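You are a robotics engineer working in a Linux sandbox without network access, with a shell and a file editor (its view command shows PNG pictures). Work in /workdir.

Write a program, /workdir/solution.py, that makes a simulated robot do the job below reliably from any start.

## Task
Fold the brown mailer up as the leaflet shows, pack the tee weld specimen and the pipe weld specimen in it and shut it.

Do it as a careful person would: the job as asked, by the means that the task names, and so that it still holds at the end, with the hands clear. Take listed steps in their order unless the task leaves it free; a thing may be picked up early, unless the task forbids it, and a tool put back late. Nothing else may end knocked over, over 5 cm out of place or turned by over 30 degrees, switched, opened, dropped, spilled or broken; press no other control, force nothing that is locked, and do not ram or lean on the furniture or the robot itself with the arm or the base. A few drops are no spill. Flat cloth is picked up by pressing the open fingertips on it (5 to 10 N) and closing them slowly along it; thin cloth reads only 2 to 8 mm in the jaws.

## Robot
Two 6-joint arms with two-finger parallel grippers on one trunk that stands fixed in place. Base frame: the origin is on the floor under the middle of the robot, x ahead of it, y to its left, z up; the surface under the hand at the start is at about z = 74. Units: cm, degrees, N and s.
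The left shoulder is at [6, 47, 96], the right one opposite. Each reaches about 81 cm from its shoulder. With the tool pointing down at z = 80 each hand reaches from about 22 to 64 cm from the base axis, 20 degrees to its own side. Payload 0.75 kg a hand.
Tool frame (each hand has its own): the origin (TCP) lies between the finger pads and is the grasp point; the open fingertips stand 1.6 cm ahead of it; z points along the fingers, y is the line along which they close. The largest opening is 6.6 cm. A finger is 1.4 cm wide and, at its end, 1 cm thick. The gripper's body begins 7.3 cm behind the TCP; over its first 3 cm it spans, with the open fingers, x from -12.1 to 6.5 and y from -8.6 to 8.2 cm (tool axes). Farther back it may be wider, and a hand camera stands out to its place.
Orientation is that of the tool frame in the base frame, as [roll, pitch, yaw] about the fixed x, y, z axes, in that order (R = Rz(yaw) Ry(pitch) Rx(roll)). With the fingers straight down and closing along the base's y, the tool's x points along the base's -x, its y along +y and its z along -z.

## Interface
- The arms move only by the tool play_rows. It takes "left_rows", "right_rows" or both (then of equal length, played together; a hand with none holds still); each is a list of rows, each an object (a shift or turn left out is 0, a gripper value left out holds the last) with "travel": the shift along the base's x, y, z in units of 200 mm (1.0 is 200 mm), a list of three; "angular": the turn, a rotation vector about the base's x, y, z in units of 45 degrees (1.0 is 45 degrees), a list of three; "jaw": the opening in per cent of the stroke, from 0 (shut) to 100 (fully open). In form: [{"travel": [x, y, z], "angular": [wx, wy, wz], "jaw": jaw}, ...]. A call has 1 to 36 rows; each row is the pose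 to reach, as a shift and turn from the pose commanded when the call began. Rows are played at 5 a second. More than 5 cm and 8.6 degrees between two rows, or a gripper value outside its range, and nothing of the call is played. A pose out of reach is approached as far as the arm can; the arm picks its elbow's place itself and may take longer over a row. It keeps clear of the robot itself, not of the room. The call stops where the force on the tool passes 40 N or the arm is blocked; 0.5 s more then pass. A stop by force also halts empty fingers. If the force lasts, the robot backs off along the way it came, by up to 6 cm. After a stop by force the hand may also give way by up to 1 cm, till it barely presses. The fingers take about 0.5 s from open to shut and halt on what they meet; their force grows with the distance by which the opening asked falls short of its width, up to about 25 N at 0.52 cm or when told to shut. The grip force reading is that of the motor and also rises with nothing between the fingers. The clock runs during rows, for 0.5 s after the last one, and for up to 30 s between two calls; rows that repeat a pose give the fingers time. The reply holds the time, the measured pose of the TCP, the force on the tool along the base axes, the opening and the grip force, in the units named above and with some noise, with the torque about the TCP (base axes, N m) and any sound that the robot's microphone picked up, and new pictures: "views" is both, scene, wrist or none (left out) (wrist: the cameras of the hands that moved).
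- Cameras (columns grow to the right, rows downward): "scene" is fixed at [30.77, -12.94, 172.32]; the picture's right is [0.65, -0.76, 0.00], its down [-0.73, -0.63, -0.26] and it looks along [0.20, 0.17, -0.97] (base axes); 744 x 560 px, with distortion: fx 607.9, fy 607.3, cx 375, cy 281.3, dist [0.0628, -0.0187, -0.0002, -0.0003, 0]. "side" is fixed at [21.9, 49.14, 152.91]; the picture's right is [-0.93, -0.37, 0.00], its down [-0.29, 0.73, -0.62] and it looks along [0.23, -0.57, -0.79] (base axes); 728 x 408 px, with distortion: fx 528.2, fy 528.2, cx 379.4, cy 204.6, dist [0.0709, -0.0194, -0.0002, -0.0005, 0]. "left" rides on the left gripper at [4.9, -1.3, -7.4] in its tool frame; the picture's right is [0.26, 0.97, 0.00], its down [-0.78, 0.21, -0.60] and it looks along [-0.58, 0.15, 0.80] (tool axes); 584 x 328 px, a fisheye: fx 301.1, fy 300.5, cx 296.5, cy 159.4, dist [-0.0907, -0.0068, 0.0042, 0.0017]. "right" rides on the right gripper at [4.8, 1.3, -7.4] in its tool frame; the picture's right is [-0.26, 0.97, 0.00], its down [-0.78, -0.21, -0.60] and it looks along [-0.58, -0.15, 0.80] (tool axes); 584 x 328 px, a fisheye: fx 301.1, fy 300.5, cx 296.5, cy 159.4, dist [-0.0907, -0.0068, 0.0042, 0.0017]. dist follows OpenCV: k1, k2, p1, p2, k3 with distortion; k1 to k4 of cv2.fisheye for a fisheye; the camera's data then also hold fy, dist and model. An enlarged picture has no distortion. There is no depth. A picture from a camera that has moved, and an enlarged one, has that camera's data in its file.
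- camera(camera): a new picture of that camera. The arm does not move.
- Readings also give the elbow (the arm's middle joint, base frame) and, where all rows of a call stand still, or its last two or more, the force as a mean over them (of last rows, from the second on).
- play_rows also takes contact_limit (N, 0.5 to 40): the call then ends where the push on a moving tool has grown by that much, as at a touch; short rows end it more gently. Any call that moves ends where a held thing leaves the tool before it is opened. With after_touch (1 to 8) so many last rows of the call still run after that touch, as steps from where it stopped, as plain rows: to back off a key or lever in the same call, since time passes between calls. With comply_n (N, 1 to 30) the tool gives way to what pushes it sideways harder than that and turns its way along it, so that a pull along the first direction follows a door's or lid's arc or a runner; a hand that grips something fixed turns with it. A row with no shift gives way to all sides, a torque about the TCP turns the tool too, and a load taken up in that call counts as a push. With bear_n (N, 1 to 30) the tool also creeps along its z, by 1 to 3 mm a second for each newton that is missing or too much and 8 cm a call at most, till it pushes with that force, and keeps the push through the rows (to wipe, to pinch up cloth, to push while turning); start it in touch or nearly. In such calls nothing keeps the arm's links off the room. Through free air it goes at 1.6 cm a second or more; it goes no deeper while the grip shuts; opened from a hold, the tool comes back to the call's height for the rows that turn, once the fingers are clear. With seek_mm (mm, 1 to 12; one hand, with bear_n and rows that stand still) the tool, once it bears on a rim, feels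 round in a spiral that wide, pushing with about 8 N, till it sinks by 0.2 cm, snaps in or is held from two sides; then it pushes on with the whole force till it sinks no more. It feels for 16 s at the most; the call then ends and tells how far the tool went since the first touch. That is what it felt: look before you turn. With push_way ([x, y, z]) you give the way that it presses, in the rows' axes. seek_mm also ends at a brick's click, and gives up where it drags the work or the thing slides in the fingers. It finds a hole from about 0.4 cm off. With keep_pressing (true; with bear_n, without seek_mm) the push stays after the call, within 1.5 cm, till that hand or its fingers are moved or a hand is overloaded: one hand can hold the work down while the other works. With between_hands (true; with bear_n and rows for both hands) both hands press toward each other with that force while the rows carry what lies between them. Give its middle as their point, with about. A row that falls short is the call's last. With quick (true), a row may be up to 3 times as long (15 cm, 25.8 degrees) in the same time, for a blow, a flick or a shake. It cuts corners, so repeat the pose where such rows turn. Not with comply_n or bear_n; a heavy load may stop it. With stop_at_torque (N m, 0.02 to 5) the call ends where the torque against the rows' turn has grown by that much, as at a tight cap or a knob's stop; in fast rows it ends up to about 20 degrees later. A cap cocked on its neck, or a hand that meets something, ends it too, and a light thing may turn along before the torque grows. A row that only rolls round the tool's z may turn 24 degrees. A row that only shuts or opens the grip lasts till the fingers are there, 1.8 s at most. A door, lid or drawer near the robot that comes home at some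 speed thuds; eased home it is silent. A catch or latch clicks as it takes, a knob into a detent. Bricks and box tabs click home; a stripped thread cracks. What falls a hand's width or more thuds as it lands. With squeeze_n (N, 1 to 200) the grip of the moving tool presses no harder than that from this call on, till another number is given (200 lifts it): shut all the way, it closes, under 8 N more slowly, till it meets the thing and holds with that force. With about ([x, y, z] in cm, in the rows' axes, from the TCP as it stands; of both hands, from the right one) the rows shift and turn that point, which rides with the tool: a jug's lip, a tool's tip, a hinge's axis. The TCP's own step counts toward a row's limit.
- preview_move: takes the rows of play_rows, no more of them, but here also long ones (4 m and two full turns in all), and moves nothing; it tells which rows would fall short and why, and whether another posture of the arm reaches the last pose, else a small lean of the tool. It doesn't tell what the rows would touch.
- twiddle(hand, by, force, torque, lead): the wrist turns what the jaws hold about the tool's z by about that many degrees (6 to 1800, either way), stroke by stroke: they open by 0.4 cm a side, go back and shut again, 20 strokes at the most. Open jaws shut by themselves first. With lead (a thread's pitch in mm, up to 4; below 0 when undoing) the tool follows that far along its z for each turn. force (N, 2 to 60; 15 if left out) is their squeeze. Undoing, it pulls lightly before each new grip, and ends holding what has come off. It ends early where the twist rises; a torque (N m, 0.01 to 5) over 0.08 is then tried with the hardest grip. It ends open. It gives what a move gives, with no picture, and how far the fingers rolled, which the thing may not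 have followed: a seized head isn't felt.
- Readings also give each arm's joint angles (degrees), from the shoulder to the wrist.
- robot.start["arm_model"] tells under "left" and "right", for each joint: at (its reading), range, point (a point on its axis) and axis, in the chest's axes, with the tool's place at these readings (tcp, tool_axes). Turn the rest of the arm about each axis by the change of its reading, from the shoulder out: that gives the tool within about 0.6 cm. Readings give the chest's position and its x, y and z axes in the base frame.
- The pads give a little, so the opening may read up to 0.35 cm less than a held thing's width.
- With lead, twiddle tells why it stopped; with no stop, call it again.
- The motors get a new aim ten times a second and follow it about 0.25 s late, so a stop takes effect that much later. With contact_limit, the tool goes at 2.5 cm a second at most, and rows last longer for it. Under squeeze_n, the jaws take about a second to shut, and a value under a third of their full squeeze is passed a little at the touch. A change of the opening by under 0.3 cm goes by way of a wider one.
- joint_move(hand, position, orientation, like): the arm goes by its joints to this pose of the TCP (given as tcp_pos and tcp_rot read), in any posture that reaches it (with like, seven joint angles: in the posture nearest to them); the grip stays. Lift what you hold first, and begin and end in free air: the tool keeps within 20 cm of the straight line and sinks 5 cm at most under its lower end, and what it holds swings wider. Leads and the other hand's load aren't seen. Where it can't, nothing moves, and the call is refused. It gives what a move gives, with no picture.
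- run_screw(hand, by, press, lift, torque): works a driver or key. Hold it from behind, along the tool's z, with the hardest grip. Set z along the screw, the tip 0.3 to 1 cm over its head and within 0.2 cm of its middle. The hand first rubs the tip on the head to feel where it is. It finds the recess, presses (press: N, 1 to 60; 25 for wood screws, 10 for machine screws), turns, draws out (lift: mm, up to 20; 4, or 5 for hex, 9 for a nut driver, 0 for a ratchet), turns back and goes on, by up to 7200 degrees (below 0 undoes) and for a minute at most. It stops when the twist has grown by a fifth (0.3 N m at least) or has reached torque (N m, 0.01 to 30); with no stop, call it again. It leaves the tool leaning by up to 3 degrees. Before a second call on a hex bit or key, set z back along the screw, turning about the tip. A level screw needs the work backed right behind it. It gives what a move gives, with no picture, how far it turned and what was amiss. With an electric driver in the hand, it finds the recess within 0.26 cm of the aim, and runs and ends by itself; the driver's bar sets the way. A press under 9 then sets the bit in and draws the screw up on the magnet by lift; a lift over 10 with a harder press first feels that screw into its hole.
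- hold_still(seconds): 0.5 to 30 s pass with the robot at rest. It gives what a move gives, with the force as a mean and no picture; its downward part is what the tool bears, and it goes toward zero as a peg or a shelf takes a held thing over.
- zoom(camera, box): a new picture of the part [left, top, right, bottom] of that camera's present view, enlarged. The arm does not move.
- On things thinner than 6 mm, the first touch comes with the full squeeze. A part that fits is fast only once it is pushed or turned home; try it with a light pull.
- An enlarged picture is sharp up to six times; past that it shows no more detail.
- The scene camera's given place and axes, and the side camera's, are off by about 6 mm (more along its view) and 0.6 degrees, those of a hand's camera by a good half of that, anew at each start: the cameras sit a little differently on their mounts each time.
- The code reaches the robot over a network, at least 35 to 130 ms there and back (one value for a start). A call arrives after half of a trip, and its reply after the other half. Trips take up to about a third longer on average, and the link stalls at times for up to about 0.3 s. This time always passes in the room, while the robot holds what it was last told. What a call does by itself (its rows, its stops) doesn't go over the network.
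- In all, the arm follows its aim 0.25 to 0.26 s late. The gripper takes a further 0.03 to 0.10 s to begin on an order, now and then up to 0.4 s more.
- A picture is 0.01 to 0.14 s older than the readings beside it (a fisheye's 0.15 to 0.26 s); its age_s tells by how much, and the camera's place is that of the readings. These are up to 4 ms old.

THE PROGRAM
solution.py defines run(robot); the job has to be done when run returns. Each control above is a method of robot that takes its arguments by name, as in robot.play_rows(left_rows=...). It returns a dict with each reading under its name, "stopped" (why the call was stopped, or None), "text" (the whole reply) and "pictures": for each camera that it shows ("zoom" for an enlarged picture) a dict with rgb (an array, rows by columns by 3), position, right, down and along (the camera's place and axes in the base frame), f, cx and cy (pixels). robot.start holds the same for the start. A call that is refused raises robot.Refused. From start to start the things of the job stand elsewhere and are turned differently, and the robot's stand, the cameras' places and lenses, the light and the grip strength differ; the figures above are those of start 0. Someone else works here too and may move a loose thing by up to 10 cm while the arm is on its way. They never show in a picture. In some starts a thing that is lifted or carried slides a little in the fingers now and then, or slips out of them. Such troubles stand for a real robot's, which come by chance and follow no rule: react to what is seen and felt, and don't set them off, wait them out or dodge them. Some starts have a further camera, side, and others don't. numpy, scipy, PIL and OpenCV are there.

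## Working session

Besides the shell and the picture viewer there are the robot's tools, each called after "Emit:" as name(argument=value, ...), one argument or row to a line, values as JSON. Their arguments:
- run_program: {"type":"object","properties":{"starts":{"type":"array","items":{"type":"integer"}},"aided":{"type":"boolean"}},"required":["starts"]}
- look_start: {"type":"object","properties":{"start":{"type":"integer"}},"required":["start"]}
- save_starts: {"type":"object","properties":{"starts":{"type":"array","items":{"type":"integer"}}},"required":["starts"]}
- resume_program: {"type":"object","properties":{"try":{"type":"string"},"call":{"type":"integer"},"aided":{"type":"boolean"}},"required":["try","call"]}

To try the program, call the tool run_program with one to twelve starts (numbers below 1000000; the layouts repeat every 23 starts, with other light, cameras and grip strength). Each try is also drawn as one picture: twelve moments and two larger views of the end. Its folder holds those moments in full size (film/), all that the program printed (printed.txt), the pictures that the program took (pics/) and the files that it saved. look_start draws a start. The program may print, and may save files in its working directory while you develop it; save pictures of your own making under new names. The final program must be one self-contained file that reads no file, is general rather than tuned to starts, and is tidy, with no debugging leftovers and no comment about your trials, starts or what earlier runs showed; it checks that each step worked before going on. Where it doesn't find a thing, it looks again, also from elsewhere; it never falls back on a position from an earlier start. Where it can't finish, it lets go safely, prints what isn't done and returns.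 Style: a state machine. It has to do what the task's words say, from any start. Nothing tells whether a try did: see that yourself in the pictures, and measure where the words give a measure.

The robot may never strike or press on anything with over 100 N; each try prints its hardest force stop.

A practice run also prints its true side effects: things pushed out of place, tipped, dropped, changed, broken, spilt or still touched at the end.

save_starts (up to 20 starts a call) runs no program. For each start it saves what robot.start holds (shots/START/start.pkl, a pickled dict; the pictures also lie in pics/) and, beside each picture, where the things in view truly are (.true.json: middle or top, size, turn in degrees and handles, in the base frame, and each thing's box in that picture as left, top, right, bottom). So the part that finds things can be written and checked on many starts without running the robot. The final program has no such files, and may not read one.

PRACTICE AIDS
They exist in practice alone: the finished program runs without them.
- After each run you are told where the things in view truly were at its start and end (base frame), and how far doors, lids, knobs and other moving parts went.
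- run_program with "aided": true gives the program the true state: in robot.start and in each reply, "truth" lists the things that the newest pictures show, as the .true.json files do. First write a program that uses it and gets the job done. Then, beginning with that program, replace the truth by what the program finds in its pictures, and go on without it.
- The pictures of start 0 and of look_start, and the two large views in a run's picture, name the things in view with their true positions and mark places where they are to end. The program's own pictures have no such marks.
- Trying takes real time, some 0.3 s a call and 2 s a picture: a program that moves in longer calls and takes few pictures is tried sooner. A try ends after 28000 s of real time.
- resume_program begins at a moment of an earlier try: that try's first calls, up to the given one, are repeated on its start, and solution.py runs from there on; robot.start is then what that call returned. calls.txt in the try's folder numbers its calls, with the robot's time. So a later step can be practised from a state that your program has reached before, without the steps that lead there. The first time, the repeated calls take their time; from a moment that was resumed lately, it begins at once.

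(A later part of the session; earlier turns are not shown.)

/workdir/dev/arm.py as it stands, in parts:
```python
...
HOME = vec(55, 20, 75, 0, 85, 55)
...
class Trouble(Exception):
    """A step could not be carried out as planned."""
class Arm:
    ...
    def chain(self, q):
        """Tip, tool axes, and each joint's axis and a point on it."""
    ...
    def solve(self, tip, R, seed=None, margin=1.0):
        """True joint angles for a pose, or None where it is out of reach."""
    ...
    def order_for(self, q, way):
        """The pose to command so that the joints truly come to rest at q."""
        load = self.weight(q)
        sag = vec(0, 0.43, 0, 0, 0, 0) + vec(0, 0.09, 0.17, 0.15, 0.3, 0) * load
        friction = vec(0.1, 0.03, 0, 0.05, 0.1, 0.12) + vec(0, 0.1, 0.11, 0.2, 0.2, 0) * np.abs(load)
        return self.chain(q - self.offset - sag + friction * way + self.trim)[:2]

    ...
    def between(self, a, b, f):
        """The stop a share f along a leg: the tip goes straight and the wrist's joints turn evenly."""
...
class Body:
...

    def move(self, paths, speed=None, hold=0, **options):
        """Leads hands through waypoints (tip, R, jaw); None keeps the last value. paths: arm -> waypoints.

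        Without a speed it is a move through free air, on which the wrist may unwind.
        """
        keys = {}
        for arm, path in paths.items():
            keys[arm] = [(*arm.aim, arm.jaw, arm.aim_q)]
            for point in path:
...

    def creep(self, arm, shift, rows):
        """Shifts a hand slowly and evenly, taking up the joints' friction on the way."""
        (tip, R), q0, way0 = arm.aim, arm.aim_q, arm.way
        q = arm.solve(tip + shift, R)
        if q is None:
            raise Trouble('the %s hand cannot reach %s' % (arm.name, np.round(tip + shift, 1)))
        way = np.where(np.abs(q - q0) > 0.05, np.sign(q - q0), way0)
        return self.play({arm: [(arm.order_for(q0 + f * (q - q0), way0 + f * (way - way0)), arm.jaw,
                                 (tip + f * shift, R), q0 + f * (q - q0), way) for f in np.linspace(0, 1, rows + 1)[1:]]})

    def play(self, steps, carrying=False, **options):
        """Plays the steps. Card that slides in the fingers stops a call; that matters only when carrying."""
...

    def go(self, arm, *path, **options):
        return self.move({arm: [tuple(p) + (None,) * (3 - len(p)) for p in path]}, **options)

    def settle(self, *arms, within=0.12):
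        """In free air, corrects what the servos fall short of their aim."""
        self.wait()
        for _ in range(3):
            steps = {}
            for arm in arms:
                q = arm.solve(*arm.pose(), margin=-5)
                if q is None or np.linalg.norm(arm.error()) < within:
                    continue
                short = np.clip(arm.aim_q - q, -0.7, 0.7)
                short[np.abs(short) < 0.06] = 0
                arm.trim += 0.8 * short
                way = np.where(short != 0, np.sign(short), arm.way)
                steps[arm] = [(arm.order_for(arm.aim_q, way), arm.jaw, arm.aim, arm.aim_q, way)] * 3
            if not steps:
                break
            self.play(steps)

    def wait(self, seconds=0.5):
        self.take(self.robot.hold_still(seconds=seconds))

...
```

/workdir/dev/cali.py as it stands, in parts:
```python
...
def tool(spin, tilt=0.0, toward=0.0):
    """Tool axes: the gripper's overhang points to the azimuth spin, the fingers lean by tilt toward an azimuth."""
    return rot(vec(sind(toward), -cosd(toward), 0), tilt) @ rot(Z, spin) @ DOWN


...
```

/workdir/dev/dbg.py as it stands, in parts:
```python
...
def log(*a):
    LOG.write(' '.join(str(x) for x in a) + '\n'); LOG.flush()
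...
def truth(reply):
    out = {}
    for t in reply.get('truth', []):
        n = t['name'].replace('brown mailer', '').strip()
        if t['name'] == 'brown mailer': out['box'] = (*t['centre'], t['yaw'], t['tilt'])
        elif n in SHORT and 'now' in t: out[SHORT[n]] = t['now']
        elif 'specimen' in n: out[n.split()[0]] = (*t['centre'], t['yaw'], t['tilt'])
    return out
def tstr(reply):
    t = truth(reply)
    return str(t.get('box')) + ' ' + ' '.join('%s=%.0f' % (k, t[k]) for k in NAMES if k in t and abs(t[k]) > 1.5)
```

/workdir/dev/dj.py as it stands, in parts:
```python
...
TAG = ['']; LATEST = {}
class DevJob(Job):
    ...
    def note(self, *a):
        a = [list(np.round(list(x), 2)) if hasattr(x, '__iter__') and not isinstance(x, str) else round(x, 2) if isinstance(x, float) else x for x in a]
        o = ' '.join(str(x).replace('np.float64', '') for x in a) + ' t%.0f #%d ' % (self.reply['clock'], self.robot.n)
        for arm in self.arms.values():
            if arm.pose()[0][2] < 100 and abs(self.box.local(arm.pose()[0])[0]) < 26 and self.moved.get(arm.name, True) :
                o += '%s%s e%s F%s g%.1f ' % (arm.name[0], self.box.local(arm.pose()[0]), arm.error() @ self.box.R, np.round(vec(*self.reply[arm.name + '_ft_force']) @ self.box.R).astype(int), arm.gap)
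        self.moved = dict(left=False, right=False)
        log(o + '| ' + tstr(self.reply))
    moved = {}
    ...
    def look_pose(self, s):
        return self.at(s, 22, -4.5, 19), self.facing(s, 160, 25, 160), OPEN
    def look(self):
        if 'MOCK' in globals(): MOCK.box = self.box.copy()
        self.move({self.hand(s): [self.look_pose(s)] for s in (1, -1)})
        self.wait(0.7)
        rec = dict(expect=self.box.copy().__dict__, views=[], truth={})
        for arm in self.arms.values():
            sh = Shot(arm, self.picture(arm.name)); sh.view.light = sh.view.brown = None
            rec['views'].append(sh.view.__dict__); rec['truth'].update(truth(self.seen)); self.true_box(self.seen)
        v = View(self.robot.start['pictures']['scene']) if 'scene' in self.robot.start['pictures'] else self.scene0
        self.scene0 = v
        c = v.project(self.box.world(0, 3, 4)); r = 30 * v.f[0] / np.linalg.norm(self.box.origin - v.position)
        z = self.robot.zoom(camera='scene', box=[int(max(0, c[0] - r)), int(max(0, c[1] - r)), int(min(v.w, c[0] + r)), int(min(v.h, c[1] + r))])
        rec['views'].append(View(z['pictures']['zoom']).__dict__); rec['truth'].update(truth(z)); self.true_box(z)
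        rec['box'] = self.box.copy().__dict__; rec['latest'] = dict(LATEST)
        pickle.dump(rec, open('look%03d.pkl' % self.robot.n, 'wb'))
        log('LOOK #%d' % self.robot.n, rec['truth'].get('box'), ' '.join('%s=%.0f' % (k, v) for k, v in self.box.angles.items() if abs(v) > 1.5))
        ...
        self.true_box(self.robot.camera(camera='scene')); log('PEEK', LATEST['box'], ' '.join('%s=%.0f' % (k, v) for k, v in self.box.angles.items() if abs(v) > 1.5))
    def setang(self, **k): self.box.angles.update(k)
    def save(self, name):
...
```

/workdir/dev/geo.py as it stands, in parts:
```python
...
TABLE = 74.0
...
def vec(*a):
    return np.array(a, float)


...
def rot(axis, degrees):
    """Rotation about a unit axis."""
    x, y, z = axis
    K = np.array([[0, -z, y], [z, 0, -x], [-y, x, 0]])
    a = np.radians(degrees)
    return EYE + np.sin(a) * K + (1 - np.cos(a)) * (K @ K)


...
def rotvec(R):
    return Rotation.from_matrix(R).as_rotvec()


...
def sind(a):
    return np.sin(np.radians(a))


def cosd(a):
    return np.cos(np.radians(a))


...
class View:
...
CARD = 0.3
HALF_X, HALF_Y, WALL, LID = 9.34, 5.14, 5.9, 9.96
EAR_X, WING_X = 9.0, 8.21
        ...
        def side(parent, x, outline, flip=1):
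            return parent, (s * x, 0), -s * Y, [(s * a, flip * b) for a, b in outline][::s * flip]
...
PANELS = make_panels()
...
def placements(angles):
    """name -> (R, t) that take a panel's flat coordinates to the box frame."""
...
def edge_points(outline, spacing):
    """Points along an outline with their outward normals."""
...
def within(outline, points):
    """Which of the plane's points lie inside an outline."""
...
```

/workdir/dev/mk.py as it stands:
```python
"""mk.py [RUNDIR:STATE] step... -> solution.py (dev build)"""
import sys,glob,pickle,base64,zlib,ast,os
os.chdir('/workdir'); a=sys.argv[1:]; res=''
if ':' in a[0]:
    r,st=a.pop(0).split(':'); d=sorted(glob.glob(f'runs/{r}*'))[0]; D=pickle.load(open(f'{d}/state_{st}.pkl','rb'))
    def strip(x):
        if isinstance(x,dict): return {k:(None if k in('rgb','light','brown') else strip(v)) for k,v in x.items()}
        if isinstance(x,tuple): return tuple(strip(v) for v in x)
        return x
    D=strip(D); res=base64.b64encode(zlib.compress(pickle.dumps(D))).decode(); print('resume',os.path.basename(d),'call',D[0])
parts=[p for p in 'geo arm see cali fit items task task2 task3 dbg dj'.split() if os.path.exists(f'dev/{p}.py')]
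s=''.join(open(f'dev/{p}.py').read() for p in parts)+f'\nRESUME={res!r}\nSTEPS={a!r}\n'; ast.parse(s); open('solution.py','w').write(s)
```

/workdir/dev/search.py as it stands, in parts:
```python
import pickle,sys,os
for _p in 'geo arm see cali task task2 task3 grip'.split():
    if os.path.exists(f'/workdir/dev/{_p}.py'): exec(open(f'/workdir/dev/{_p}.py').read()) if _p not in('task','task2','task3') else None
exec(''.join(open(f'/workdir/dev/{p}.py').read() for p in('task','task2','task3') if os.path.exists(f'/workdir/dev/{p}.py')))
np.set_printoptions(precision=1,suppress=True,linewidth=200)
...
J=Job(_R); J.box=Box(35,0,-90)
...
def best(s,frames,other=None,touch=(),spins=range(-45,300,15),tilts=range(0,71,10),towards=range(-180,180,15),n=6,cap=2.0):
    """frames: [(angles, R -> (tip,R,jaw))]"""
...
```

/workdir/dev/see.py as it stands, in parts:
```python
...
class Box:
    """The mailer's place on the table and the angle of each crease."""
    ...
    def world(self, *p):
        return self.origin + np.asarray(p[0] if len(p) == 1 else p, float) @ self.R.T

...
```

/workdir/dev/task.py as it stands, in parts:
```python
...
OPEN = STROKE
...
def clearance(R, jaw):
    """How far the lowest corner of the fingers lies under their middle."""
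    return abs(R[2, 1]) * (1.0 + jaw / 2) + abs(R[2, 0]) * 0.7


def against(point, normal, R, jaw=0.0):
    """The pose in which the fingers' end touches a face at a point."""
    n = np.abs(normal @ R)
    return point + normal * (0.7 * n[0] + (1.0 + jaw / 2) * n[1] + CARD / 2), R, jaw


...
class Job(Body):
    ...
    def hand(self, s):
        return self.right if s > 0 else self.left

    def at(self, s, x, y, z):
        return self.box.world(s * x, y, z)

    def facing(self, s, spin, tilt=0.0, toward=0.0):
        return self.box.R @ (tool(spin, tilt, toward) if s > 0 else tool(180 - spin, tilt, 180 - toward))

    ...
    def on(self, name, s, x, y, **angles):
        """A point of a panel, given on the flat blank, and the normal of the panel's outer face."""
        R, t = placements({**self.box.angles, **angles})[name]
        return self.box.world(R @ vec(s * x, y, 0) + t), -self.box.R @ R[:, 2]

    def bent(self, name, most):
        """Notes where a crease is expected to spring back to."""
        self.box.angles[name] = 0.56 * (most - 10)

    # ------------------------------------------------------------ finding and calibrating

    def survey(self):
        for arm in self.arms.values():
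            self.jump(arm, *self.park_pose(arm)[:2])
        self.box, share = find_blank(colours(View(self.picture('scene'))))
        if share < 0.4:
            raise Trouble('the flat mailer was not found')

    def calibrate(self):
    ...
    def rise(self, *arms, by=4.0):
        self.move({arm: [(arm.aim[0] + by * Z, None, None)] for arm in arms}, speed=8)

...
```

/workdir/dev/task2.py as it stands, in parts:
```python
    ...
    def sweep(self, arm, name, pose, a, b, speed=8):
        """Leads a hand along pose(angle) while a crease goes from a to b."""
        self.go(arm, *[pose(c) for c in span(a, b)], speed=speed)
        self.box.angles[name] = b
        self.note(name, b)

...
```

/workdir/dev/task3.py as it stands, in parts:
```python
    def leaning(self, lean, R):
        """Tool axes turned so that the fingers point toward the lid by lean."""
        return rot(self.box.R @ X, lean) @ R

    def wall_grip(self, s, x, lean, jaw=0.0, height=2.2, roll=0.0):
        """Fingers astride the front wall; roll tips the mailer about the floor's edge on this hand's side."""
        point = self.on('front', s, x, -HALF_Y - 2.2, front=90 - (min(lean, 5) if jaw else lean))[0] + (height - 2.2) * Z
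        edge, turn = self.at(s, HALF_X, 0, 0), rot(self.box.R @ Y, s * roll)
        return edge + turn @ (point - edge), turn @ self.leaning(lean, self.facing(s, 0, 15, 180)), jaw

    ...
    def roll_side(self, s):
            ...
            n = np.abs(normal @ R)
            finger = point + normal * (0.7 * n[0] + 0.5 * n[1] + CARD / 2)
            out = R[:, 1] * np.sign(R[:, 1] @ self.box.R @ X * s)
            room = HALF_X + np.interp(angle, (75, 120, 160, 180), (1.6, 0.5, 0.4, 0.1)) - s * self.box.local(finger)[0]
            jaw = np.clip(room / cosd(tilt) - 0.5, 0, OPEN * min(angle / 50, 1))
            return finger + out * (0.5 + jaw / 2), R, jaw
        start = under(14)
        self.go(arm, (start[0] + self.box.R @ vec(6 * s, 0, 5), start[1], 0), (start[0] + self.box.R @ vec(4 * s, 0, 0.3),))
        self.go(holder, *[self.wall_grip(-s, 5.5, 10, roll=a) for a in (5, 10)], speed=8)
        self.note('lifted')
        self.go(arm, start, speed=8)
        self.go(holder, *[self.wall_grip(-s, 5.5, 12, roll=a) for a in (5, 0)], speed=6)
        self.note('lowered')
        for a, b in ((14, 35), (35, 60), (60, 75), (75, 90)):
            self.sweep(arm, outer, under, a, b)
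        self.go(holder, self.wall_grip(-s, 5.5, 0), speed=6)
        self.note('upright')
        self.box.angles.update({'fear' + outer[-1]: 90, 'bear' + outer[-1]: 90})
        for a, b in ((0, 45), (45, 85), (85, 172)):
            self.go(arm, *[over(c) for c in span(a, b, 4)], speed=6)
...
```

```bash
cd /workdir && sed -i "s/task task2 task3 dbg dj/task task2 task3 task4 dbg dj/" dev/mk.py && sed -i "s/('task','task2','task3') if os/('task','task2','task3','task4') if os/" dev/search.py && cat > dev/items.py <<'E'


# ---------------------------------------------------------------- the specimens

class Item:
    """A specimen on the table. The tee's bar lies along its yaw, and its stem points to the left of that."""

    def __init__(self, name, x, y, yaw=0.0):
        self.name, self.x, self.y, self.yaw = name, x, y, yaw

    @property
    def place(self):
        return vec(self.x, self.y, TABLE)

    def grips(self):
        """Ways to grip it: (point on the table, azimuth of the gripper's overhang, width)."""
        if self.name == 'pipe':
            return [(self.place, spin, 4.2) for spin in range(0, 360, 15)]
        stem = self.place + 0.7 * rot(Z, self.yaw) @ Y
        return [(point, self.yaw + turn + half, width) for half in (0, 180)
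                for point, turn, width in ((self.place, 0, 4.2), (stem, 90, 0.8))]
E
cat > dev/task4.py <<'E'

    def pick(self, arm, item, tilts=(16, 8, 0)):
        """Takes a specimen off the table; returns the tool's tilt and the width that is held."""
        for tilt in tilts:
            ways = []
            for point, spin, width in item.grips():
                R = tool(spin, tilt, spin + 180)
                tip = point + (0.3 + clearance(R, 0)) * Z - 0.6 * R[:, 2] * (1, 1, 0) * -1 * 0
                qs = [arm.solve(tip + h * Z, R, HOME, 6) for h in (0, 9)]
                if all(q is not None and q[4] > 20 for q in qs):
                    ways.append((abs(qs[0][5] + 130 * -arm.side * 0) - 30 * (width > 2), tip, R, width))
            if ways:
                break
        else:
            raise Trouble('the %s is out of reach' % item.name)
        _, tip, R, width = min(ways, key=lambda way: way[0])
        self.go(arm, (tip + 12 * Z, R, OPEN), (tip + 3 * Z,))
        self.settle(arm)
        self.go(arm, (tip,), speed=6)
        self.go(arm, (None, None, 0), speed=8, hold=3, squeeze_n=200)
        self.note('gripped', item.name, tilt, width)
        self.go(arm, (tip + 9 * Z,), speed=8, carrying=True)
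        self.note('lifted')
        return tilt, width

    def pack(self, s, item):
        arm = self.hand(s)
        tilt, width = self.pick(arm, item)
        R = self.box.R @ tool(270, 16, 90)
        tip = self.at(s, 3.2, 0.2, CARD + 0.35 + clearance(R, 0) + 2.3 * sind(abs(16 - tilt)))
        self.go(arm, (self.at(s, 22, -3, 9), R), (tip + self.box.R @ vec(0, -1.5, 8.3),), carrying=True)
        self.settle(arm)
        self.go(arm, (tip + self.box.R @ vec(0, -0.5, 3),), (tip,), speed=6, carrying=True)
        self.note('down')
        self.go(arm, (None, None, width + 1.0), speed=4, hold=2)
        self.go(arm, (tip + self.box.R @ vec(0, -2, 9),), (self.at(s, 20, -4, 14),), speed=10)
        self.note('packed')

    def lid_grip(self, s, jaw=0.0, up=0.0):
        """Fingers astride the upright lid, from above."""
        point, normal = self.on('lid', s, 2.0, 18.6 + up)
        lean = self.box.angles['back'] + self.box.angles['lid'] - 90
        return point, self.leaning(lean, self.facing(s, 0, 8, 180)), jaw

    def hold_lid(self, s):
        arm = self.hand(s)
        above = self.lid_grip(s, OPEN, 9.5)
        self.go(arm, (self.at(s, 20, 0, 24), above[1], OPEN), above)
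        self.settle(arm)
        self.go(arm, self.lid_grip(s, OPEN), self.lid_grip(s, 0.8), speed=8)
        self.go(arm, self.lid_grip(s), speed=2, hold=3)
        self.note('lid held')

    def leave_lid(self, s):
        self.go(self.hand(s), self.lid_grip(s, 4), self.lid_grip(s, 4, 9.5), (self.at(s, 20, 0, 24),), speed=12)

    def fold_wing(self, s, most=162, dwell=6):
        name, arm = 'wingR' if s > 0 else 'wingL', self.hand(s)

        def pose(wing, off=0.0):
            R = self.facing(s, 150, 62, np.interp(wing, (0, 90), (188, 162)))
            point, normal = self.on(name, s, WING_X + np.interp(wing, (0, 90, 120), (4.3, 3.4, 3.1)), 17.0, **{name: wing})
            return against(point + off * normal, normal, R)
        now = self.box.angles[name]
        start = pose(now, 1.4)
        self.go(arm, (start[0] + self.box.R @ vec(7 * s, 0, 1), start[1], 0), start)
        for a, b in ((now, 45), (45, 90), (90, 125), (125, most)):
            self.sweep(arm, name, pose, a, b)
        self.wait(dwell)
        self.note('held')
        self.sweep(arm, name, pose, most, 80, 10)
        self.box.angles[name] = 92
        self.go(arm, (self.at(s, 20, 0, 14),))
        self.note('let go')

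    def back_stop(self, s, off=0.0):
        point, normal = self.on('back', s, 5.8, HALF_Y + 4.3)
        return against(point + off * normal, normal, self.facing(s, 190, 58, 216))

    def on_tuck(self, lid, tuck, off=0.0):
        slope = lid + tuck + self.box.angles['back'] - 90
        radius = 3.3 + 0.7 * cosd(slope - 102) if slope > 102 else np.interp(slope, (0, 102), (4.3, 4.0))
        point, normal = self.on('tuck', 1, -0.5, 21.0 + radius, lid=lid, tuck=tuck)
        return against(point + off * normal, normal, self.facing(1, 90, 12, 90))

    def shut(self):
        arm, holder = self.right, self.left
        stop = self.back_stop(-1, 2.0)
        start = self.on_tuck(self.box.angles['lid'], self.box.angles['tuck'], 2.0)
        self.move({holder: [(stop[0] + self.box.R @ vec(-10, 1, 4), stop[1], 0), stop],
                   arm: [(self.at(1, 16, 0, 25), start[1], 0), (start[0] + 4.5 * Z,) + start[1:]]})
        self.settle(holder, arm)
        self.move({holder: [self.back_stop(-1, 0)], arm: [start]}, speed=6)
        self.note('backed')
        way = [(self.box.angles['lid'], self.box.angles['tuck']), (20, 3), (50, 8), (86, 12), (84, 42), (75, 68), (65, 86), (55, 104),
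               (53, 120), (61, 118), (68, 113)]
        for a, b in zip(way, way[1:]):
            a, b = vec(*a), vec(*b)
            self.go(arm, *[self.on_tuck(*c) for c in np.linspace(a, b, 2 + int(np.abs(b - a).max() / 7))[1:]], speed=7)
            self.box.angles.update(lid=b[0], tuck=b[1])
            self.note('tuck', b)
        self.go(arm, (arm.aim[0] + self.box.R @ vec(0, -3.0, 0.3),), speed=4)
        self.box.angles.update(lid=68, tuck=95)
        self.note('tuck let go')

        def on_lid(lid, off=0.0):
            point, normal = self.on('lid', 1, 0, 19.5, lid=lid)
            return against(point + off * normal, normal, start[1])
        self.go(arm, (arm.aim[0] + 7 * Z,), on_lid(60, 1.5), speed=12)
        self.sweep(arm, 'lid', on_lid, 60, 80, 4)
        self.sweep(arm, 'lid', on_lid, 80, 183 - self.box.angles['back'], 3)
        self.wait(10)
        self.note('held shut')
        self.rise(arm, by=8)
        self.go(holder, self.back_stop(-1, 2.0), (stop[0] + self.box.R @ vec(-10, 1, 6),))
        self.note('shut')
E
python3 - <<'E'
s=open('/workdir/dev/task3.py').read()
s=s.replace("self.wall_grip(-s, 5.5, 10, roll=a)","self.wall_grip(-s, 5.5, 5, roll=a)").replace("self.wall_grip(-s, 5.5, 12, roll=a)","self.wall_grip(-s, 5.5, 5, roll=a)")
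open('/workdir/dev/task3.py','w').write(s)
s=open('/workdir/dev/dj.py').read()
s=s.replace("    def setang(","""    def item(self, name):
        t = truth(self.robot.start)[name] if 'MOCK' in globals() else LATEST[name]; g = self.gauge; p = g[0] @ vec(*t[:3]) + g[1]
        return Item(name, p[0], p[1], t[3] + g[2])
    def setang(""")
s=s.replace("        log(o + '| ' + tstr(self.reply))","        log(o + '| ' + tstr(self.reply) + ''.join(' %s%s' % (k, v) for k, v in truth(self.reply).items() if k in ('tee', 'pipe') and 'pack' in TAG[0]))")
open('/workdir/dev/dj.py','w').write(s)
E
python3 dev/mk.py 040:roll_side_-1 'leave_wall(1,5.5)' look 'hold_wall(-1,5.5)' 'roll_side(1)' 'leave_wall(-1,5.5)' look "pack(1,job.item('tee'))" "pack(-1,job.item('pipe'))" look 'hold_lid(-1)' 'fold_wing(1)' 'leave_lid(-1)' look 'hold_lid(1)' 'fold_wing(-1)' 'leave_lid(1)' look shut look && python3 dev/mock.py 14; tail -12 w/mock/log.txt | cut -c1-200
```

```text
resume 040_start14 call 251
calls 307 pictures 9 time 103

leave_wall(1,5.5): l.rail/r.fish 1.9#252(0.4); 
hold_wall(-1,5.5): l.root/front -0.0#261(0.4); l.tip/front -0.0#261(0.4); 
roll_side(1): l.root/topL 0.0#263(1.0); l.root/innerL 0.0#263(1.0); l.root/fearL 0.4#263(1.0); l.root/outerL 0.5#263(1.0); l.tip/front -0.3#270(1.0); l.root/front -0.4#270(1.0); l.fish/r.rail 1.2#273(0.8); r.tip/innerR -0.5#275(0.2); r.root/outerR -0.4#275(0.4); r.root/topR -0.4#275(0.4); r.root/fearR -0.0#275(0.4); r.root/innerR -0.5#275(0.4); r.tip/outerR -0.4#275(0.4); r.tip/fearR -0.0#275(0.4); 
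leave_wall(-1,5.5): l.fish/r.rail 1.6#277(0.7); 
pack(1,job.item('tee')): r.bulky/back 0.3#285(1.0); r.bulky/bearR 0.4#285(1.0); r.bulky/outerR 0.5#285(1.0); r.bulky/lid -1.2#287(0.5); r.bulky/wingR -1.8#287(0.5); r.bulky/tuck -1.2#287(0.8); 
pack(-1,job.item('pipe')): l.bulky/tuck -2.3#298(0.1); l.bulky/lid -1.0#298(0.1); l.bulky/wingL 0.1#298(0.1); 
    ~~~~^^^^^^^^^^^^^^^^^^^^^^^^^^^^^^^^^^^^^^^^^^^^^^^
  File "<string>", line 1, in <module>
  File "solution.py", line 1144, in hold_lid
    self.go(arm, (self.at(s, 20, 0, 24), above[1], OPEN), above)
    ~~~~~~~^^^^^^^^^^^^^^^^^^^^^^^^^^^^^^^^^^^^^^^^^^^^^^^^^^^^^
  File "solution.py", line 457, in go
    return self.move({arm: [tuple(p) + (None,) * (3 - len(p)) for p in path]}, **options)
           ~~~~~~~~~^^^^^^^^^^^^^^^^^^^^^^^^^^^^^^^^^^^^^^^^^^^^^^^^^^^^^^^^^^^^^^^^^^^^^
  File "solution.py", line 393, in move
    raise Trouble('the %s hand cannot reach %s' % (arm.name, np.round(tip, 1)))
sol.Trouble: the left hand cannot reach [44.6  1.5 97. ]
```

```bash
cd /workdir && cat > dev/room.py <<'E'


# ---------------------------------------------------------------- room to move in

def gripper_blocks(jaw):
    """The gripper as blocks in its own axes, from the tip: their middles and half sizes."""
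    half = jaw / 2
    bounds = np.array([(-0.9, 0.9, half + 1.2, -3.2, 0), (-1.8, 1.8, half + 2.2, -6, -3.2), (-2.8, 2.8, half + 3.2, -8.9, -6),
                       (-2.8, 2.8, 8.6, -11.5, -8.9), (-3.6, 6.5, 2.6, -11.5, -8.9), (-12.1, 0, 2.4, -15, -8.9),
                       (-3.5, 3.5, 3.5, -24, -11.5)])
    low, high = np.c_[bounds[:, 0], -bounds[:, 2], bounds[:, 3]], bounds[:, [1, 2, 4]]
    return (low + high) / 2, (high - low) / 2


LATTICE = np.array([(x, y, z) for x in (-1, 0, 1) for y in np.linspace(-1, 1, 5) for z in (-1, 0, 1)])


def gripper_points(tip, R, jaw):
    middles, halves = gripper_blocks(jaw)
    return tip + (middles[:, None] + halves[:, None] * LATTICE).reshape(-1, 3) @ R.T


def room_around(tip, R, jaw, points):
    """The gripper's distance from the points, from the robot's trunk and, but for its fingers, from the table."""
    middles, halves = gripper_blocks(jaw)
    own = gripper_points(tip, R, jaw)
    room = min(own[2 * len(LATTICE):, 2].min() - TABLE, np.maximum(own[:, 0] - 16, own[:, 2] - 83).min() - 1.5)
    local = (points - tip) @ R
    local = local[np.abs(local - (0, 0, -10)).max(1) < 20]
    return min(room, (np.abs(local[:, None] - middles) - halves).max(2).min(initial=9))


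def face_points(outline, spacing=1.5):
    grid = np.mgrid[-21:22:spacing, -12:27:spacing, 0:1].reshape(3, -1).T
    return np.r_[grid[within(outline, grid)], edge_points(outline, 1.0)[0]]


FACES = {name: face_points(panel[3]) for name, panel in PANELS.items()}
E
python3 - <<'E'
s=open('/workdir/dev/arm.py').read()
a=s.index("    def move(self"); b=s.index("    def creep")
s=s[:a]+'''    def plan(self, paths, speed=None):
        """The stops (tip, R, jaw, joints) along waypoints (tip, R, jaw), in which None keeps the last value.

        paths: arm -> waypoints. Without a speed it is a move through free air, on which the wrist may unwind.
        """
        keys = {}
        for arm, path in paths.items():
            keys[arm] = [(*arm.aim, arm.jaw, arm.aim_q)]
            for point in path:
                last = keys[arm][-1]
                tip, R, jaw = (old if new is None else new for new, old in zip((*point, None, None), last[:3]))
                q = arm.solve(tip, R, last[3] if speed else HOME)
                if q is None:
                    raise Trouble('the %s hand cannot reach %s' % (arm.name, np.round(tip, 1)))
                keys[arm].append((tip, R, jaw, q))
        speed = speed or 16.0
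        stops = {arm: [] for arm in keys}
        for i in range(1, max(len(k) for k in keys.values())):
            ends = {arm: [k[min(j, len(k) - 1)] for j in (i - 1, i)] for arm, k in keys.items()}
            need = 1
            for arm, (a, b) in ends.items():
                axes = [arm.chain(a[3] + f * (b[3] - a[3]))[1] for f in np.linspace(0, 1, 7)]
                turn = 6 * max(np.degrees(np.linalg.norm(rotvec(B @ A.T))) for A, B in zip(axes, axes[1:]))
                need = max(need, np.linalg.norm(b[0] - a[0]) / (speed / 5), abs(b[2] - a[2]) / (speed / 4),
                           turn / min(speed / 2, 7.0), np.abs(b[3] - a[3]).max() / 9)
            n = int(np.ceil(need - 1e-6))
            for arm, (a, b) in ends.items():
                stops[arm] += [arm.between(a, b, (k + 1) / n) for k in range(n)]
        return stops

    def move(self, paths, speed=None, hold=0, **options):
        return self.follow(self.plan(paths, speed), hold, **options)

    def go(self, arm, *path, **options):
        return self.move({arm: path}, **options)

    def follow(self, stops, hold=0, **options):
        steps, count = {}, max(map(len, stops.values())) + hold
        for arm, row in stops.items():
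            if np.linalg.norm(row[-1][0] - arm.aim[0]) > 12:
                arm.trim[:] = 0
            way, turned, steps[arm] = arm.way, arm.aim_q, []
            for tip, R, jaw, q in row + row[-1:] * (count - len(row)):
                moved = np.abs(q - turned) > 0.05
                way, turned = np.where(moved, np.sign(q - turned), way), np.where(moved, q, turned)
                steps[arm].append((arm.order_for(q, way), jaw, (tip, R), q, way))
        return self.play(steps, **options)

'''+s[b:]
a=s.rindex("    def go(self"); b=s.index("    def settle")
s=s[:a]+s[b:]
open('/workdir/dev/arm.py','w').write(s)

s=open('/workdir/dev/task.py').read()
s=s.replace('''    # ------------------------------------------------------------ finding and calibrating
''','''    # ------------------------------------------------------------ moving through free air

    def obstacles(self, arm):
        places = placements(self.box.angles)
        card = self.box.world(np.concatenate([FACES[name] @ R.T + t for name, (R, t) in places.items()]))
        other = self.hand(arm.side)
        return np.r_[card[card[:, 2] > TABLE + 1], gripper_points(*other.aim, other.jaw)]

    def route(self, arm, goal):
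        """Stops through free air to a pose: straight if there is room, else by a detour on the hand's own side."""
        s, points, (tip, R), found = -arm.side, self.obstacles(arm), arm.aim, []
        goal = tuple(old if new is None else new for new, old in zip((*goal, None, None), (tip, R, arm.jaw)))
        need = min(1.5, room_around(tip, R, arm.jaw, points) - 0.3, room_around(*goal, points) - 0.3)
        detours = [[]]
        for aside in (self.at(s, 24, -4, 14), self.at(s, 31, -2, 16), self.at(s, 36, 6, 18)):
            back, over = (tip - 8 * R[:, 2],), (goal[0] - 8 * goal[1][:, 2], goal[1])
            detours += [[(aside,)], [(aside, goal[1])], [(aside,), (aside, goal[1])], [back, (aside, goal[1]), over],
                        [back, (aside,), (aside, goal[1]), over]]
        for detour in detours:
            try:
                stops = self.plan({arm: detour + [goal]})[arm]
            except Trouble:
                continue
            found.append((min(room_around(*stop[:3], points) for stop in stops), stops))
            if found[-1][0] >= need:
                break
        if not found:
            raise Trouble('the %s hand cannot reach %s' % (arm.name, np.round(goal[0], 1)))
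        return max(found, key=lambda way: way[0])[1]

    def travel(self, goals, **options):
        """goals: arm -> pose."""
        self.follow({arm: self.route(arm, goal) for arm, goal in goals.items()}, **options)

    # ------------------------------------------------------------ finding and calibrating
''')
open('/workdir/dev/task.py','w').write(s)

s=open('/workdir/dev/dj.py').read()
s=s.replace("self.move({self.hand(s): [self.look_pose(s)] for s in (1, -1)})","self.travel({self.hand(s): self.look_pose(s) for s in (1, -1)})")
open('/workdir/dev/dj.py','w').write(s)

s=open('/workdir/dev/task4.py').read()
a=s.index("    def pick("); b=s.index("    def lid_grip")
s=s[:a]+'''    def pick(self, arm, item):
        """Takes a specimen off the table; returns the tool's tilt and the width that is held."""
        points, ways = self.obstacles(arm), []
        for tilt in (16, 0, -16, 32, -32, 42):
            for point, spin, width in item.grips():
                R = tool(spin, tilt, spin + 180)
                tip = point + (0.3 + clearance(R, 0)) * Z + 0.4 * R[:, 2] * (1, 1, 0)
                qs = [arm.solve(tip + h * Z, R, HOME, 6) for h in (0, 9)]
                if all(q is not None and q[4] > 20 for q in qs):
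                    room = min(room_around(tip + h * Z, R, OPEN, points) for h in (0, 4.5, 9))
                    ways.append((40 * min(room, 2) - abs(tilt - 16) - 0.1 * abs(qs[0][5] + 120), tip, R, tilt, width))
        if not ways:
            raise Trouble('the %s is out of reach' % item.name)
        _, tip, R, tilt, width = max(ways, key=lambda way: way[0])
        self.travel({arm: (tip + 9 * Z, R, OPEN)})
        self.go(arm, (tip + 3 * Z,), speed=10)
        self.settle(arm)
        self.go(arm, (tip,), speed=6)
        self.go(arm, (None, None, 0), speed=8, hold=3, squeeze_n=200)
        self.note('gripped', item.name, tilt, width)
        self.go(arm, (tip + 9 * Z,), speed=8, carrying=True)
        self.note('lifted')
        return tilt, width

    def pack(self, s, item):
        arm = self.hand(s)
        tilt, width = self.pick(arm, item)
        R = self.box.R @ tool(270, 16, 90)
        tip = self.at(s, 3.2, 0.2, CARD + 0.35 + clearance(R, 0) + 2.3 * sind(abs(16 - tilt)))
        self.travel({arm: (tip + self.box.R @ vec(0, -1.5, 8.3), R)}, carrying=True)
        self.settle(arm)
        self.go(arm, (tip + self.box.R @ vec(0, -0.5, 3),), (tip,), speed=6, carrying=True)
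        self.note('down')
        self.go(arm, (None, None, width + 1.0), speed=4, hold=2)
        self.go(arm, (tip + self.box.R @ vec(0, -2, 9),), speed=10)
        self.note('packed')
        self.travel({arm: self.look_pose(s)})

'''+s[b:]
a=s.index("    def lid_grip("); b=s.index("    def fold_wing")
s=s[:a]+'''    def lid_grip(self, s, jaw=0.0, up=0.0, x=2.0):
        """Fingers astride the upright lid, from above."""
        lean = self.box.angles['back'] + self.box.angles['lid'] - 90
        return self.on('lid', s, x, 18.6 + up)[0], self.leaning(lean, self.facing(s, 0, 8, 180)), jaw

    def hold_lid(self, s):
        arm = self.hand(s)
        self.travel({arm: self.lid_grip(s, OPEN, 3.5, 19)})
        self.go(arm, self.lid_grip(s, OPEN, 3.5), speed=12)
        self.settle(arm)
        self.go(arm, self.lid_grip(s, OPEN), self.lid_grip(s, 0.8), speed=8)
        self.go(arm, self.lid_grip(s), speed=2, hold=3)
        self.note('lid held')

    def leave_lid(self, s):
        self.go(self.hand(s), self.lid_grip(s, 5), self.lid_grip(s, 5, 3.5), self.lid_grip(s, 5, 3.5, 19), speed=12)

'''+s[b:]
s=s.replace("self.go(arm, (start[0] + self.box.R @ vec(7 * s, 0, 1), start[1], 0), start)","self.travel({arm: (start[0] + self.box.R @ vec(5 * s, 0, 0), start[1], 0)})\n        self.go(arm, start)")
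s=s.replace('''        self.move({holder: [(stop[0] + self.box.R @ vec(-10, 1, 4), stop[1], 0), stop],
                   arm: [(self.at(1, 16, 0, 25), start[1], 0), (start[0] + 4.5 * Z,) + start[1:]]})
''','''        self.travel({holder: (stop[0] + self.box.R @ vec(-7, 1, 2), stop[1], 0), arm: (start[0] + self.box.R @ vec(0, 0, 3.5), start[1], 0)})
        self.go(holder, stop)
''')
open('/workdir/dev/task4.py','w').write(s)
E
sed -i "s/'geo arm see cali fit/'geo arm see cali room fit/" dev/mk.py; sed -i "s/'geo arm see cali task/'geo arm see cali room items task/" dev/search.py
python3 dev/mk.py 040:roll_side_-1 'leave_wall(1,5.5)' look 'hold_wall(-1,5.5)' 'roll_side(1)' 'leave_wall(-1,5.5)' look "pack(1,job.item('tee'))" "pack(-1,job.item('pipe'))" look 'hold_lid(-1)' 'fold_wing(1)' 'leave_lid(-1)' look 'hold_lid(1)' 'fold_wing(-1)' 'leave_lid(1)' look shut look && time python3 dev/mock.py 14 | tail -n +6; tail -12 w/mock/log.txt | cut -c1-200
```

```text
resume 040_start14 call 251
leave_wall(-1,5.5): l.fish/r.rail 1.6#277(0.7); 
    self.go(arm, self.lid_grip(s, OPEN, 3.5), speed=12)
    ~~~~~~~^^^^^^^^^^^^^^^^^^^^^^^^^^^^^^^^^^^^^^^^^^^^
  File "solution.py", line 414, in go
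    return self.move({arm: path}, **options)
           ~~~~~~~~~^^^^^^^^^^^^^^^^^^^^^^^^
  File "solution.py", line 411, in move
    return self.follow(self.plan(paths, speed), hold, **options)
                       ~~~~~~~~~^^^^^^^^^^^^^^
  File "solution.py", line 393, in plan
    raise Trouble('the %s hand cannot reach %s' % (arm.name, np.round(tip, 1)))
sol.Trouble: the left hand cannot reach [44.1  1.5 91. ]

real	0m21.452s
user	0m19.993s
sys	0m0.323s
```

```bash
cd /workdir && python3 - <<'E'
s=open('/workdir/dev/task4.py').read()
a=s.index("    def lid_grip("); b=s.index("    def fold_wing")
s=s[:a]+'''    def lid_grip(self, s, jaw=0.0, up=0.0, x=3.0):
        """Fingers astride the upright lid, from above."""
        return self.on('lid', s, x, 18.6 + up)[0], self.leaning(3 + up, self.facing(s, 0, 8 + 2 * up, 180)), jaw

    def hold_lid(self, s):
        arm = self.hand(s)
        self.travel({arm: self.lid_grip(s, OPEN, 3.5, 19)})
        self.go(arm, self.lid_grip(s, OPEN, 3.5), speed=12)
        self.settle(arm)
        self.go(arm, self.lid_grip(s, OPEN, 0.5), speed=8)
        self.box.angles['lid'] = 93 - self.box.angles['back']
        self.go(arm, self.lid_grip(s, 0.8), speed=6)
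        self.go(arm, self.lid_grip(s), speed=2, hold=3)
        self.note('lid held')

    def leave_lid(self, s):
        self.go(self.hand(s), self.lid_grip(s, 5), self.lid_grip(s, 5, 3.5), self.lid_grip(s, 5, 3.5, 19), speed=12)

'''+s[b:]
open('/workdir/dev/task4.py','w').write(s)
E
python3 dev/mk.py 040:roll_side_-1 'leave_wall(1,5.5)' look 'hold_wall(-1,5.5)' 'roll_side(1)' 'leave_wall(-1,5.5)' look "pack(1,job.item('tee'))" "pack(-1,job.item('pipe'))" look 'hold_lid(-1)' 'fold_wing(1)' 'leave_lid(-1)' look 'hold_lid(1)' 'fold_wing(-1)' 'leave_lid(1)' look shut look && time python3 dev/mock.py 14 | tail -n +6; tail -4 w/mock/log.txt | cut -c1-200
```

```text
resume 040_start14 call 251
leave_wall(-1,5.5): l.fish/r.rail 1.6#277(0.7); 
hold_lid(-1): l.root/tuck -0.0#317(0.4); l.tip/lid -0.0#317(0.4); l.tip/tuck -0.0#317(0.4); 
fold_wing(1): l.root/tuck -0.0#318(0.1); l.tip/lid -0.0#318(0.1); l.tip/tuck -0.0#318(0.1); 
hold_lid(1): r.root/tuck -0.0#338(0.4); r.tip/lid -0.0#338(0.4); r.tip/tuck -0.0#338(0.4); 
fold_wing(-1): r.tip/lid -0.0#339(0.1); r.tip/tuck -0.0#339(0.1); r.root/tuck -0.0#339(0.1); 
  File "solution.py", line 830, in route
    raise Trouble('the %s hand cannot reach %s' % (arm.name, np.round(goal[0], 1)))
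sol.Trouble: the right hand cannot reach [45.1 -0.  97.9]

real	0m30.666s
user	0m28.404s
sys	0m0.227s
```

```bash
cd /workdir && python3 - <<'E'
s=open('/workdir/dev/task4.py').read()
s=s.replace('''        point, normal = self.on('tuck', 1, -0.5, 21.0 + radius, lid=lid, tuck=tuck)
        return against(point + off * normal, normal, self.facing(1, 90, 12, 90))''','''        point, normal = self.on('tuck', 1, np.interp(slope, (0, 50), (2.0, 0)), 21.0 + radius, lid=lid, tuck=tuck)
        return against(point + off * normal, normal, self.facing(1, 90, np.interp(slope, (0, 50), (30, 12)), 90))''')
s=s.replace("return against(point + off * normal, normal, start[1])","return against(point + off * normal, normal, arm.aim[1])")
s=s.replace("self.box.angles['tuck'], 2.0)","self.box.angles['tuck'], 2.5)").replace("vec(0, 0, 3.5), start[1]","vec(0, -0.5, 3), start[1]")
open('/workdir/dev/task4.py','w').write(s)
E
python3 dev/mk.py 040:roll_side_-1 'leave_wall(1,5.5)' look 'hold_wall(-1,5.5)' 'roll_side(1)' 'leave_wall(-1,5.5)' look "pack(1,job.item('tee'))" "pack(-1,job.item('pipe'))" look 'hold_lid(-1)' 'fold_wing(1)' 'leave_lid(-1)' look 'hold_lid(1)' 'fold_wing(-1)' 'leave_lid(1)' look shut look && time python3 dev/mock.py 14 | tail -n +11; tail -4 w/mock/log.txt | cut -c1-200
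```

```text
resume 040_start14 call 251
  File "solution.py", line 393, in plan
    raise Trouble('the %s hand cannot reach %s' % (arm.name, np.round(tip, 1)))
sol.Trouble: the left hand cannot reach [46.1  5.3 78.1]

real	0m27.846s
user	0m26.312s
sys	0m0.260s
```

```bash
cd /workdir && cat > w/s1.py <<'E'
exec(open('/workdir/dev/search.py').read())
J.box=Box(37.5,0,-90); J.box.angles.update(front=88,back=85,wingR=92,wingL=92,**{n+h:90 for n in('fear','bear','outer','top','inner') for h in 'RL'})
def B(lid,off,x):
    def f(R):
        p,n=J.on('back',-1,x,HALF_Y+4.3); return against(p+off*n,n,R)
    return ({'lid':lid},f)
for x in (6,7):
  best(-1,[B(0,1.0,x),B(0,0,x),B(50,0,x)],None,('back',),spins=range(60,260,10),tilts=(40,50,60,68),towards=range(190,220,5),n=8,cap=3)
E
time python3 w/s1.py
```

```text
  1.2 roo/bearL@1 spin 160 tilt 60 toward 210 q2 62 q5 75 q6 -70
  1.2 roo/bearL@1 spin 240 tilt 60 toward 210 q2 62 q5 75 q6 -150
  1.1 roo/bearL@1 spin 80 tilt 50 toward 215 q2 60 q5 75 q6 21
  1.1 rai/wingL@1 spin 170 tilt 50 toward 215 q2 61 q5 76 q6 -69
  1.1 roo/bearL@1 spin 250 tilt 60 toward 215 q2 65 q5 81 q6 -153
  1.1 roo/lid@1 spin 220 tilt 68 toward 205 q2 62 q5 75 q6 -141
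  1.0 roo/lid@1 spin 170 tilt 50 toward 210 q2 57 q5 70 q6 -74
  1.0 tip/lid@1 spin 90 tilt 50 toward 215 q2 60 q5 75 q6 10
  1.1 tip/lid@1 spin 150 tilt 50 toward 205 q2 54 q5 65 q6 -61
  1.1 tip/bearL@1 spin 160 tilt 50 toward 215 q2 60 q5 76 q6 -61
  1.1 rai/table@0 spin 140 tilt 60 toward 205 q2 58 q5 71 q6 -58
  1.1 tip/bearL@1 spin 150 tilt 60 toward 210 q2 61 q5 76 q6 -61
  1.1 rai/table@0 spin 150 tilt 60 toward 215 q2 64 q5 81 q6 -55
  1.1 tip/bearL@1 spin 170 tilt 60 toward 215 q2 64 q5 81 q6 -75
  1.1 tip/bearL@1 spin 210 tilt 68 toward 205 q2 61 q5 76 q6 -132
  1.1 tip/lid@1 spin 210 tilt 68 toward 210 q2 64 q5 80 q6 -125
real	0m9.794s
user	0m9.557s
sys	0m0.170s
```

```bash
cd /workdir && python3 - <<'E'
s=open('/workdir/dev/task4.py').read()
s=s.replace("self.on('back', s, 5.8, HALF_Y + 4.3)","self.on('back', s, 6.8, HALF_Y + 4.3)").replace("self.facing(s, 190, 58, 216))\n\n    def on_tuck","self.facing(s, 155, 52, 207))\n\n    def on_tuck")
s=s.replace("back_stop(-1, 2.0)","back_stop(-1, 1.2)").replace("np.interp(slope, (0, 50), (2.0, 0))","np.interp(slope, (0, 50), (1.0, -3.0))").replace("self.on('lid', 1, 0, 19.5, lid=lid)","self.on('lid', 1, -1.5, 19.5, lid=lid)")
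s=s.replace("vec(-7, 1, 2)","vec(-7, 0, 2)").replace("vec(-10, 1, 6)","vec(-10, 0, 6)")
open('/workdir/dev/task4.py','w').write(s)
E
python3 dev/mk.py 040:roll_side_-1 'leave_wall(1,5.5)' look 'hold_wall(-1,5.5)' 'roll_side(1)' 'leave_wall(-1,5.5)' look "pack(1,job.item('tee'))" "pack(-1,job.item('pipe'))" look 'hold_lid(-1)' 'fold_wing(1)' 'leave_lid(-1)' look 'hold_lid(1)' 'fold_wing(-1)' 'leave_lid(1)' look shut look && time python3 dev/mock.py 14 | tail -n +11; tail -4 w/mock/log.txt | cut -c1-200
```

```text
resume 040_start14 call 251
shut: r.tip/tuck -0.0#358(1.0); 
shut t230 #374 l[-16.8    8.09  10.16] e[-0. -0. -0.] F[0 0 0] g0.0 r[-1.5  -2.71 13.83] e[ 0. -0. -0.] F[0 0 0] g0.0 | (36.5, -0.2, 74.1, -88.0, 0) 
== done shut call 374 t 230.49999999999997
LOOK #379 (36.5, -0.2, 74.1, -88.0, 0) front=86 back=84 lid=99 tuck=95 fearR=90 bearR=90 wingR=92 outerR=90 topR=86 innerR=86 fearL=90 bearL=90 wingL=92 outerL=90 topL=86 innerL=86
== done look call 379 t 234.29999999999995
real	0m25.405s
user	0m25.288s
sys	0m0.201s
```

Emit:
resume_program(
  try="040_start14",
  call=251,
  aided=true,
)

```text
start 14: the program ran to its end; ended at 777 s after 133 calls; force stops 1, the hardest at 49 N; side effects: lab box flap is still touched; picture: runs/041_start14/film.png
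truly, at the start (base frame, cm): brown mailer middle [36.5, -0.2, 74.1], turned -88.0 degrees; tee weld specimen middle [54.1, -17.2, 74.8], turned -37.0 degrees; brown mailer inside top [36.9, -0.1, 74.3], turned -88.0 degrees; pipe weld specimen middle [53.1, 17.1, 74.8], turned 166.0 degrees; brown mailer left outer wall middle [36.0, 12.1, 74.1], turned to -0.0 degrees (shut 90.0, open 0.0); brown mailer left wall top middle [35.9, 15.4, 74.1], turned to -0.0 degrees (shut 90.0, open 0.0); brown mailer left back ear middle [44.0, 11.4, 74.1], turned to 0.0 degrees (shut 90.0, open 0.0); brown mailer left inner wall middle [35.8, 18.6, 74.1], turned to -0.0 degrees (shut 90.0, open 0.0); brown mailer left front ear middle [28.1, 10.8, 74.1], turned to -0.0 degrees (shut 90.0, open 0.0); brown mailer left lid wing middle [52.2, 10.8, 74.1], turned to 0.0 degrees (shut 90.0, open 0.0); brown mailer back wall middle [44.6, 0.2, 74.1], turned to -0.0 degrees (shut 90.0, open 0.0); brown mailer front wall middle [28.5, -0.5, 74.1], turned to -0.0 degrees (shut 90.0, open 0.0); brown mailer right front ear middle [29.0, -11.7, 74.1], turned to -0.0 degrees (shut 90.0, open 0.0); brown mailer right wall top middle [37.1, -15.7, 74.1], turned to -0.0 degrees (shut 90.0, open 0.0); brown mailer right inner wall middle [37.3, -18.9, 74.1], turned to -0.0 degrees (shut 90.0, open 0.0); brown mailer lid middle [52.6, 0.5, 74.1], turned to -0.0 degrees (shut 90.0, open 0.0)
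truly, at the end (base frame, cm): brown mailer middle [33.4, 2.8, 74.1], turned -72.0 degrees; tee weld specimen middle [34.2, -0.8, 75.1], turned 108.0 degrees; brown mailer inside top [33.8, 2.9, 74.3], turned -72.0 degrees; pipe weld specimen middle [54.1, 15.5, 74.8], turned 168.0 degrees; brown mailer tuck flap middle [34.3, 3.1, 92.0], turned to 1.3 degrees (shut 90.0, open 0.0); brown mailer lid middle [36.6, 3.8, 84.8], turned to 15.0 degrees (shut 90.0, open 0.0); brown mailer back wall middle [38.1, 4.4, 77.1], turned to 92.7 degrees (shut 90.0, open 0.0); brown mailer left lid wing middle [32.0, 11.0, 84.2], turned to 89.7 degrees (shut 90.0, open 0.0); brown mailer right lid wing middle [37.4, -5.0, 84.2], turned to 76.8 degrees (shut 90.0, open 0.0); brown mailer left back ear middle [33.1, 12.3, 76.8], turned to 87.8 degrees (shut 90.0, open 0.0); brown mailer right back ear middle [38.9, -4.9, 76.8], turned to 88.2 degrees (shut 90.0, open 0.0); brown mailer right inner wall middle [36.4, -6.3, 79.9], turned to 61.8 degrees (shut 90.0, open 0.0); brown mailer left inner wall middle [29.9, 13.4, 80.4], turned to 60.2 degrees (shut 90.0, open 0.0); brown mailer front wall middle [28.3, 1.1, 77.1], turned to 86.0 degrees (shut 90.0, open 0.0); brown mailer left outer wall middle [29.8, 13.7, 76.2], turned to 43.6 degrees (shut 90.0, open 0.0); brown mailer left front ear middle [27.6, 10.4, 77.1], turned to 86.6 degrees (shut 90.0, open 0.0)
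truly, parts that move: brown mailer left outer wall turns from 90 (shut) to 0 (open) degrees: -0 at the start, -0 to 90.4 on the way, 43.6 at the end; brown mailer left wall top turns from 90 (shut) to 0 (open) degrees: -0 at the start, -0.6 to 77 on the way, 45.1 at the end; brown mailer left back ear turns from 90 (shut) to 0 (open) degrees: 0 at the start, -8.7 to 144.4 on the way, 87.8 at the end; brown mailer left inner wall turns from 90 (shut) to 0 (open) degrees: -0 at the start, -0 to 109.1 on the way, 60.2 at the end; brown mailer left front ear turns from 90 (shut) to 0 (open) degrees: -0 at the start, -0.9 to 148.3 on the way, 86.6 at the end; brown mailer left lid wing turns from 90 (shut) to 0 (open) degrees: 0 at the start, 0 to 153.5 on the way, 89.7 at the end; brown mailer back wall turns from 90 (shut) to 0 (open) degrees: -0 at the start, -0 to 92.7 on the way, 92.7 at the end; brown mailer front wall turns from 90 (shut) to 0 (open) degrees: -0 at the start, -0 to 90.2 on the way, 86 at the end
```

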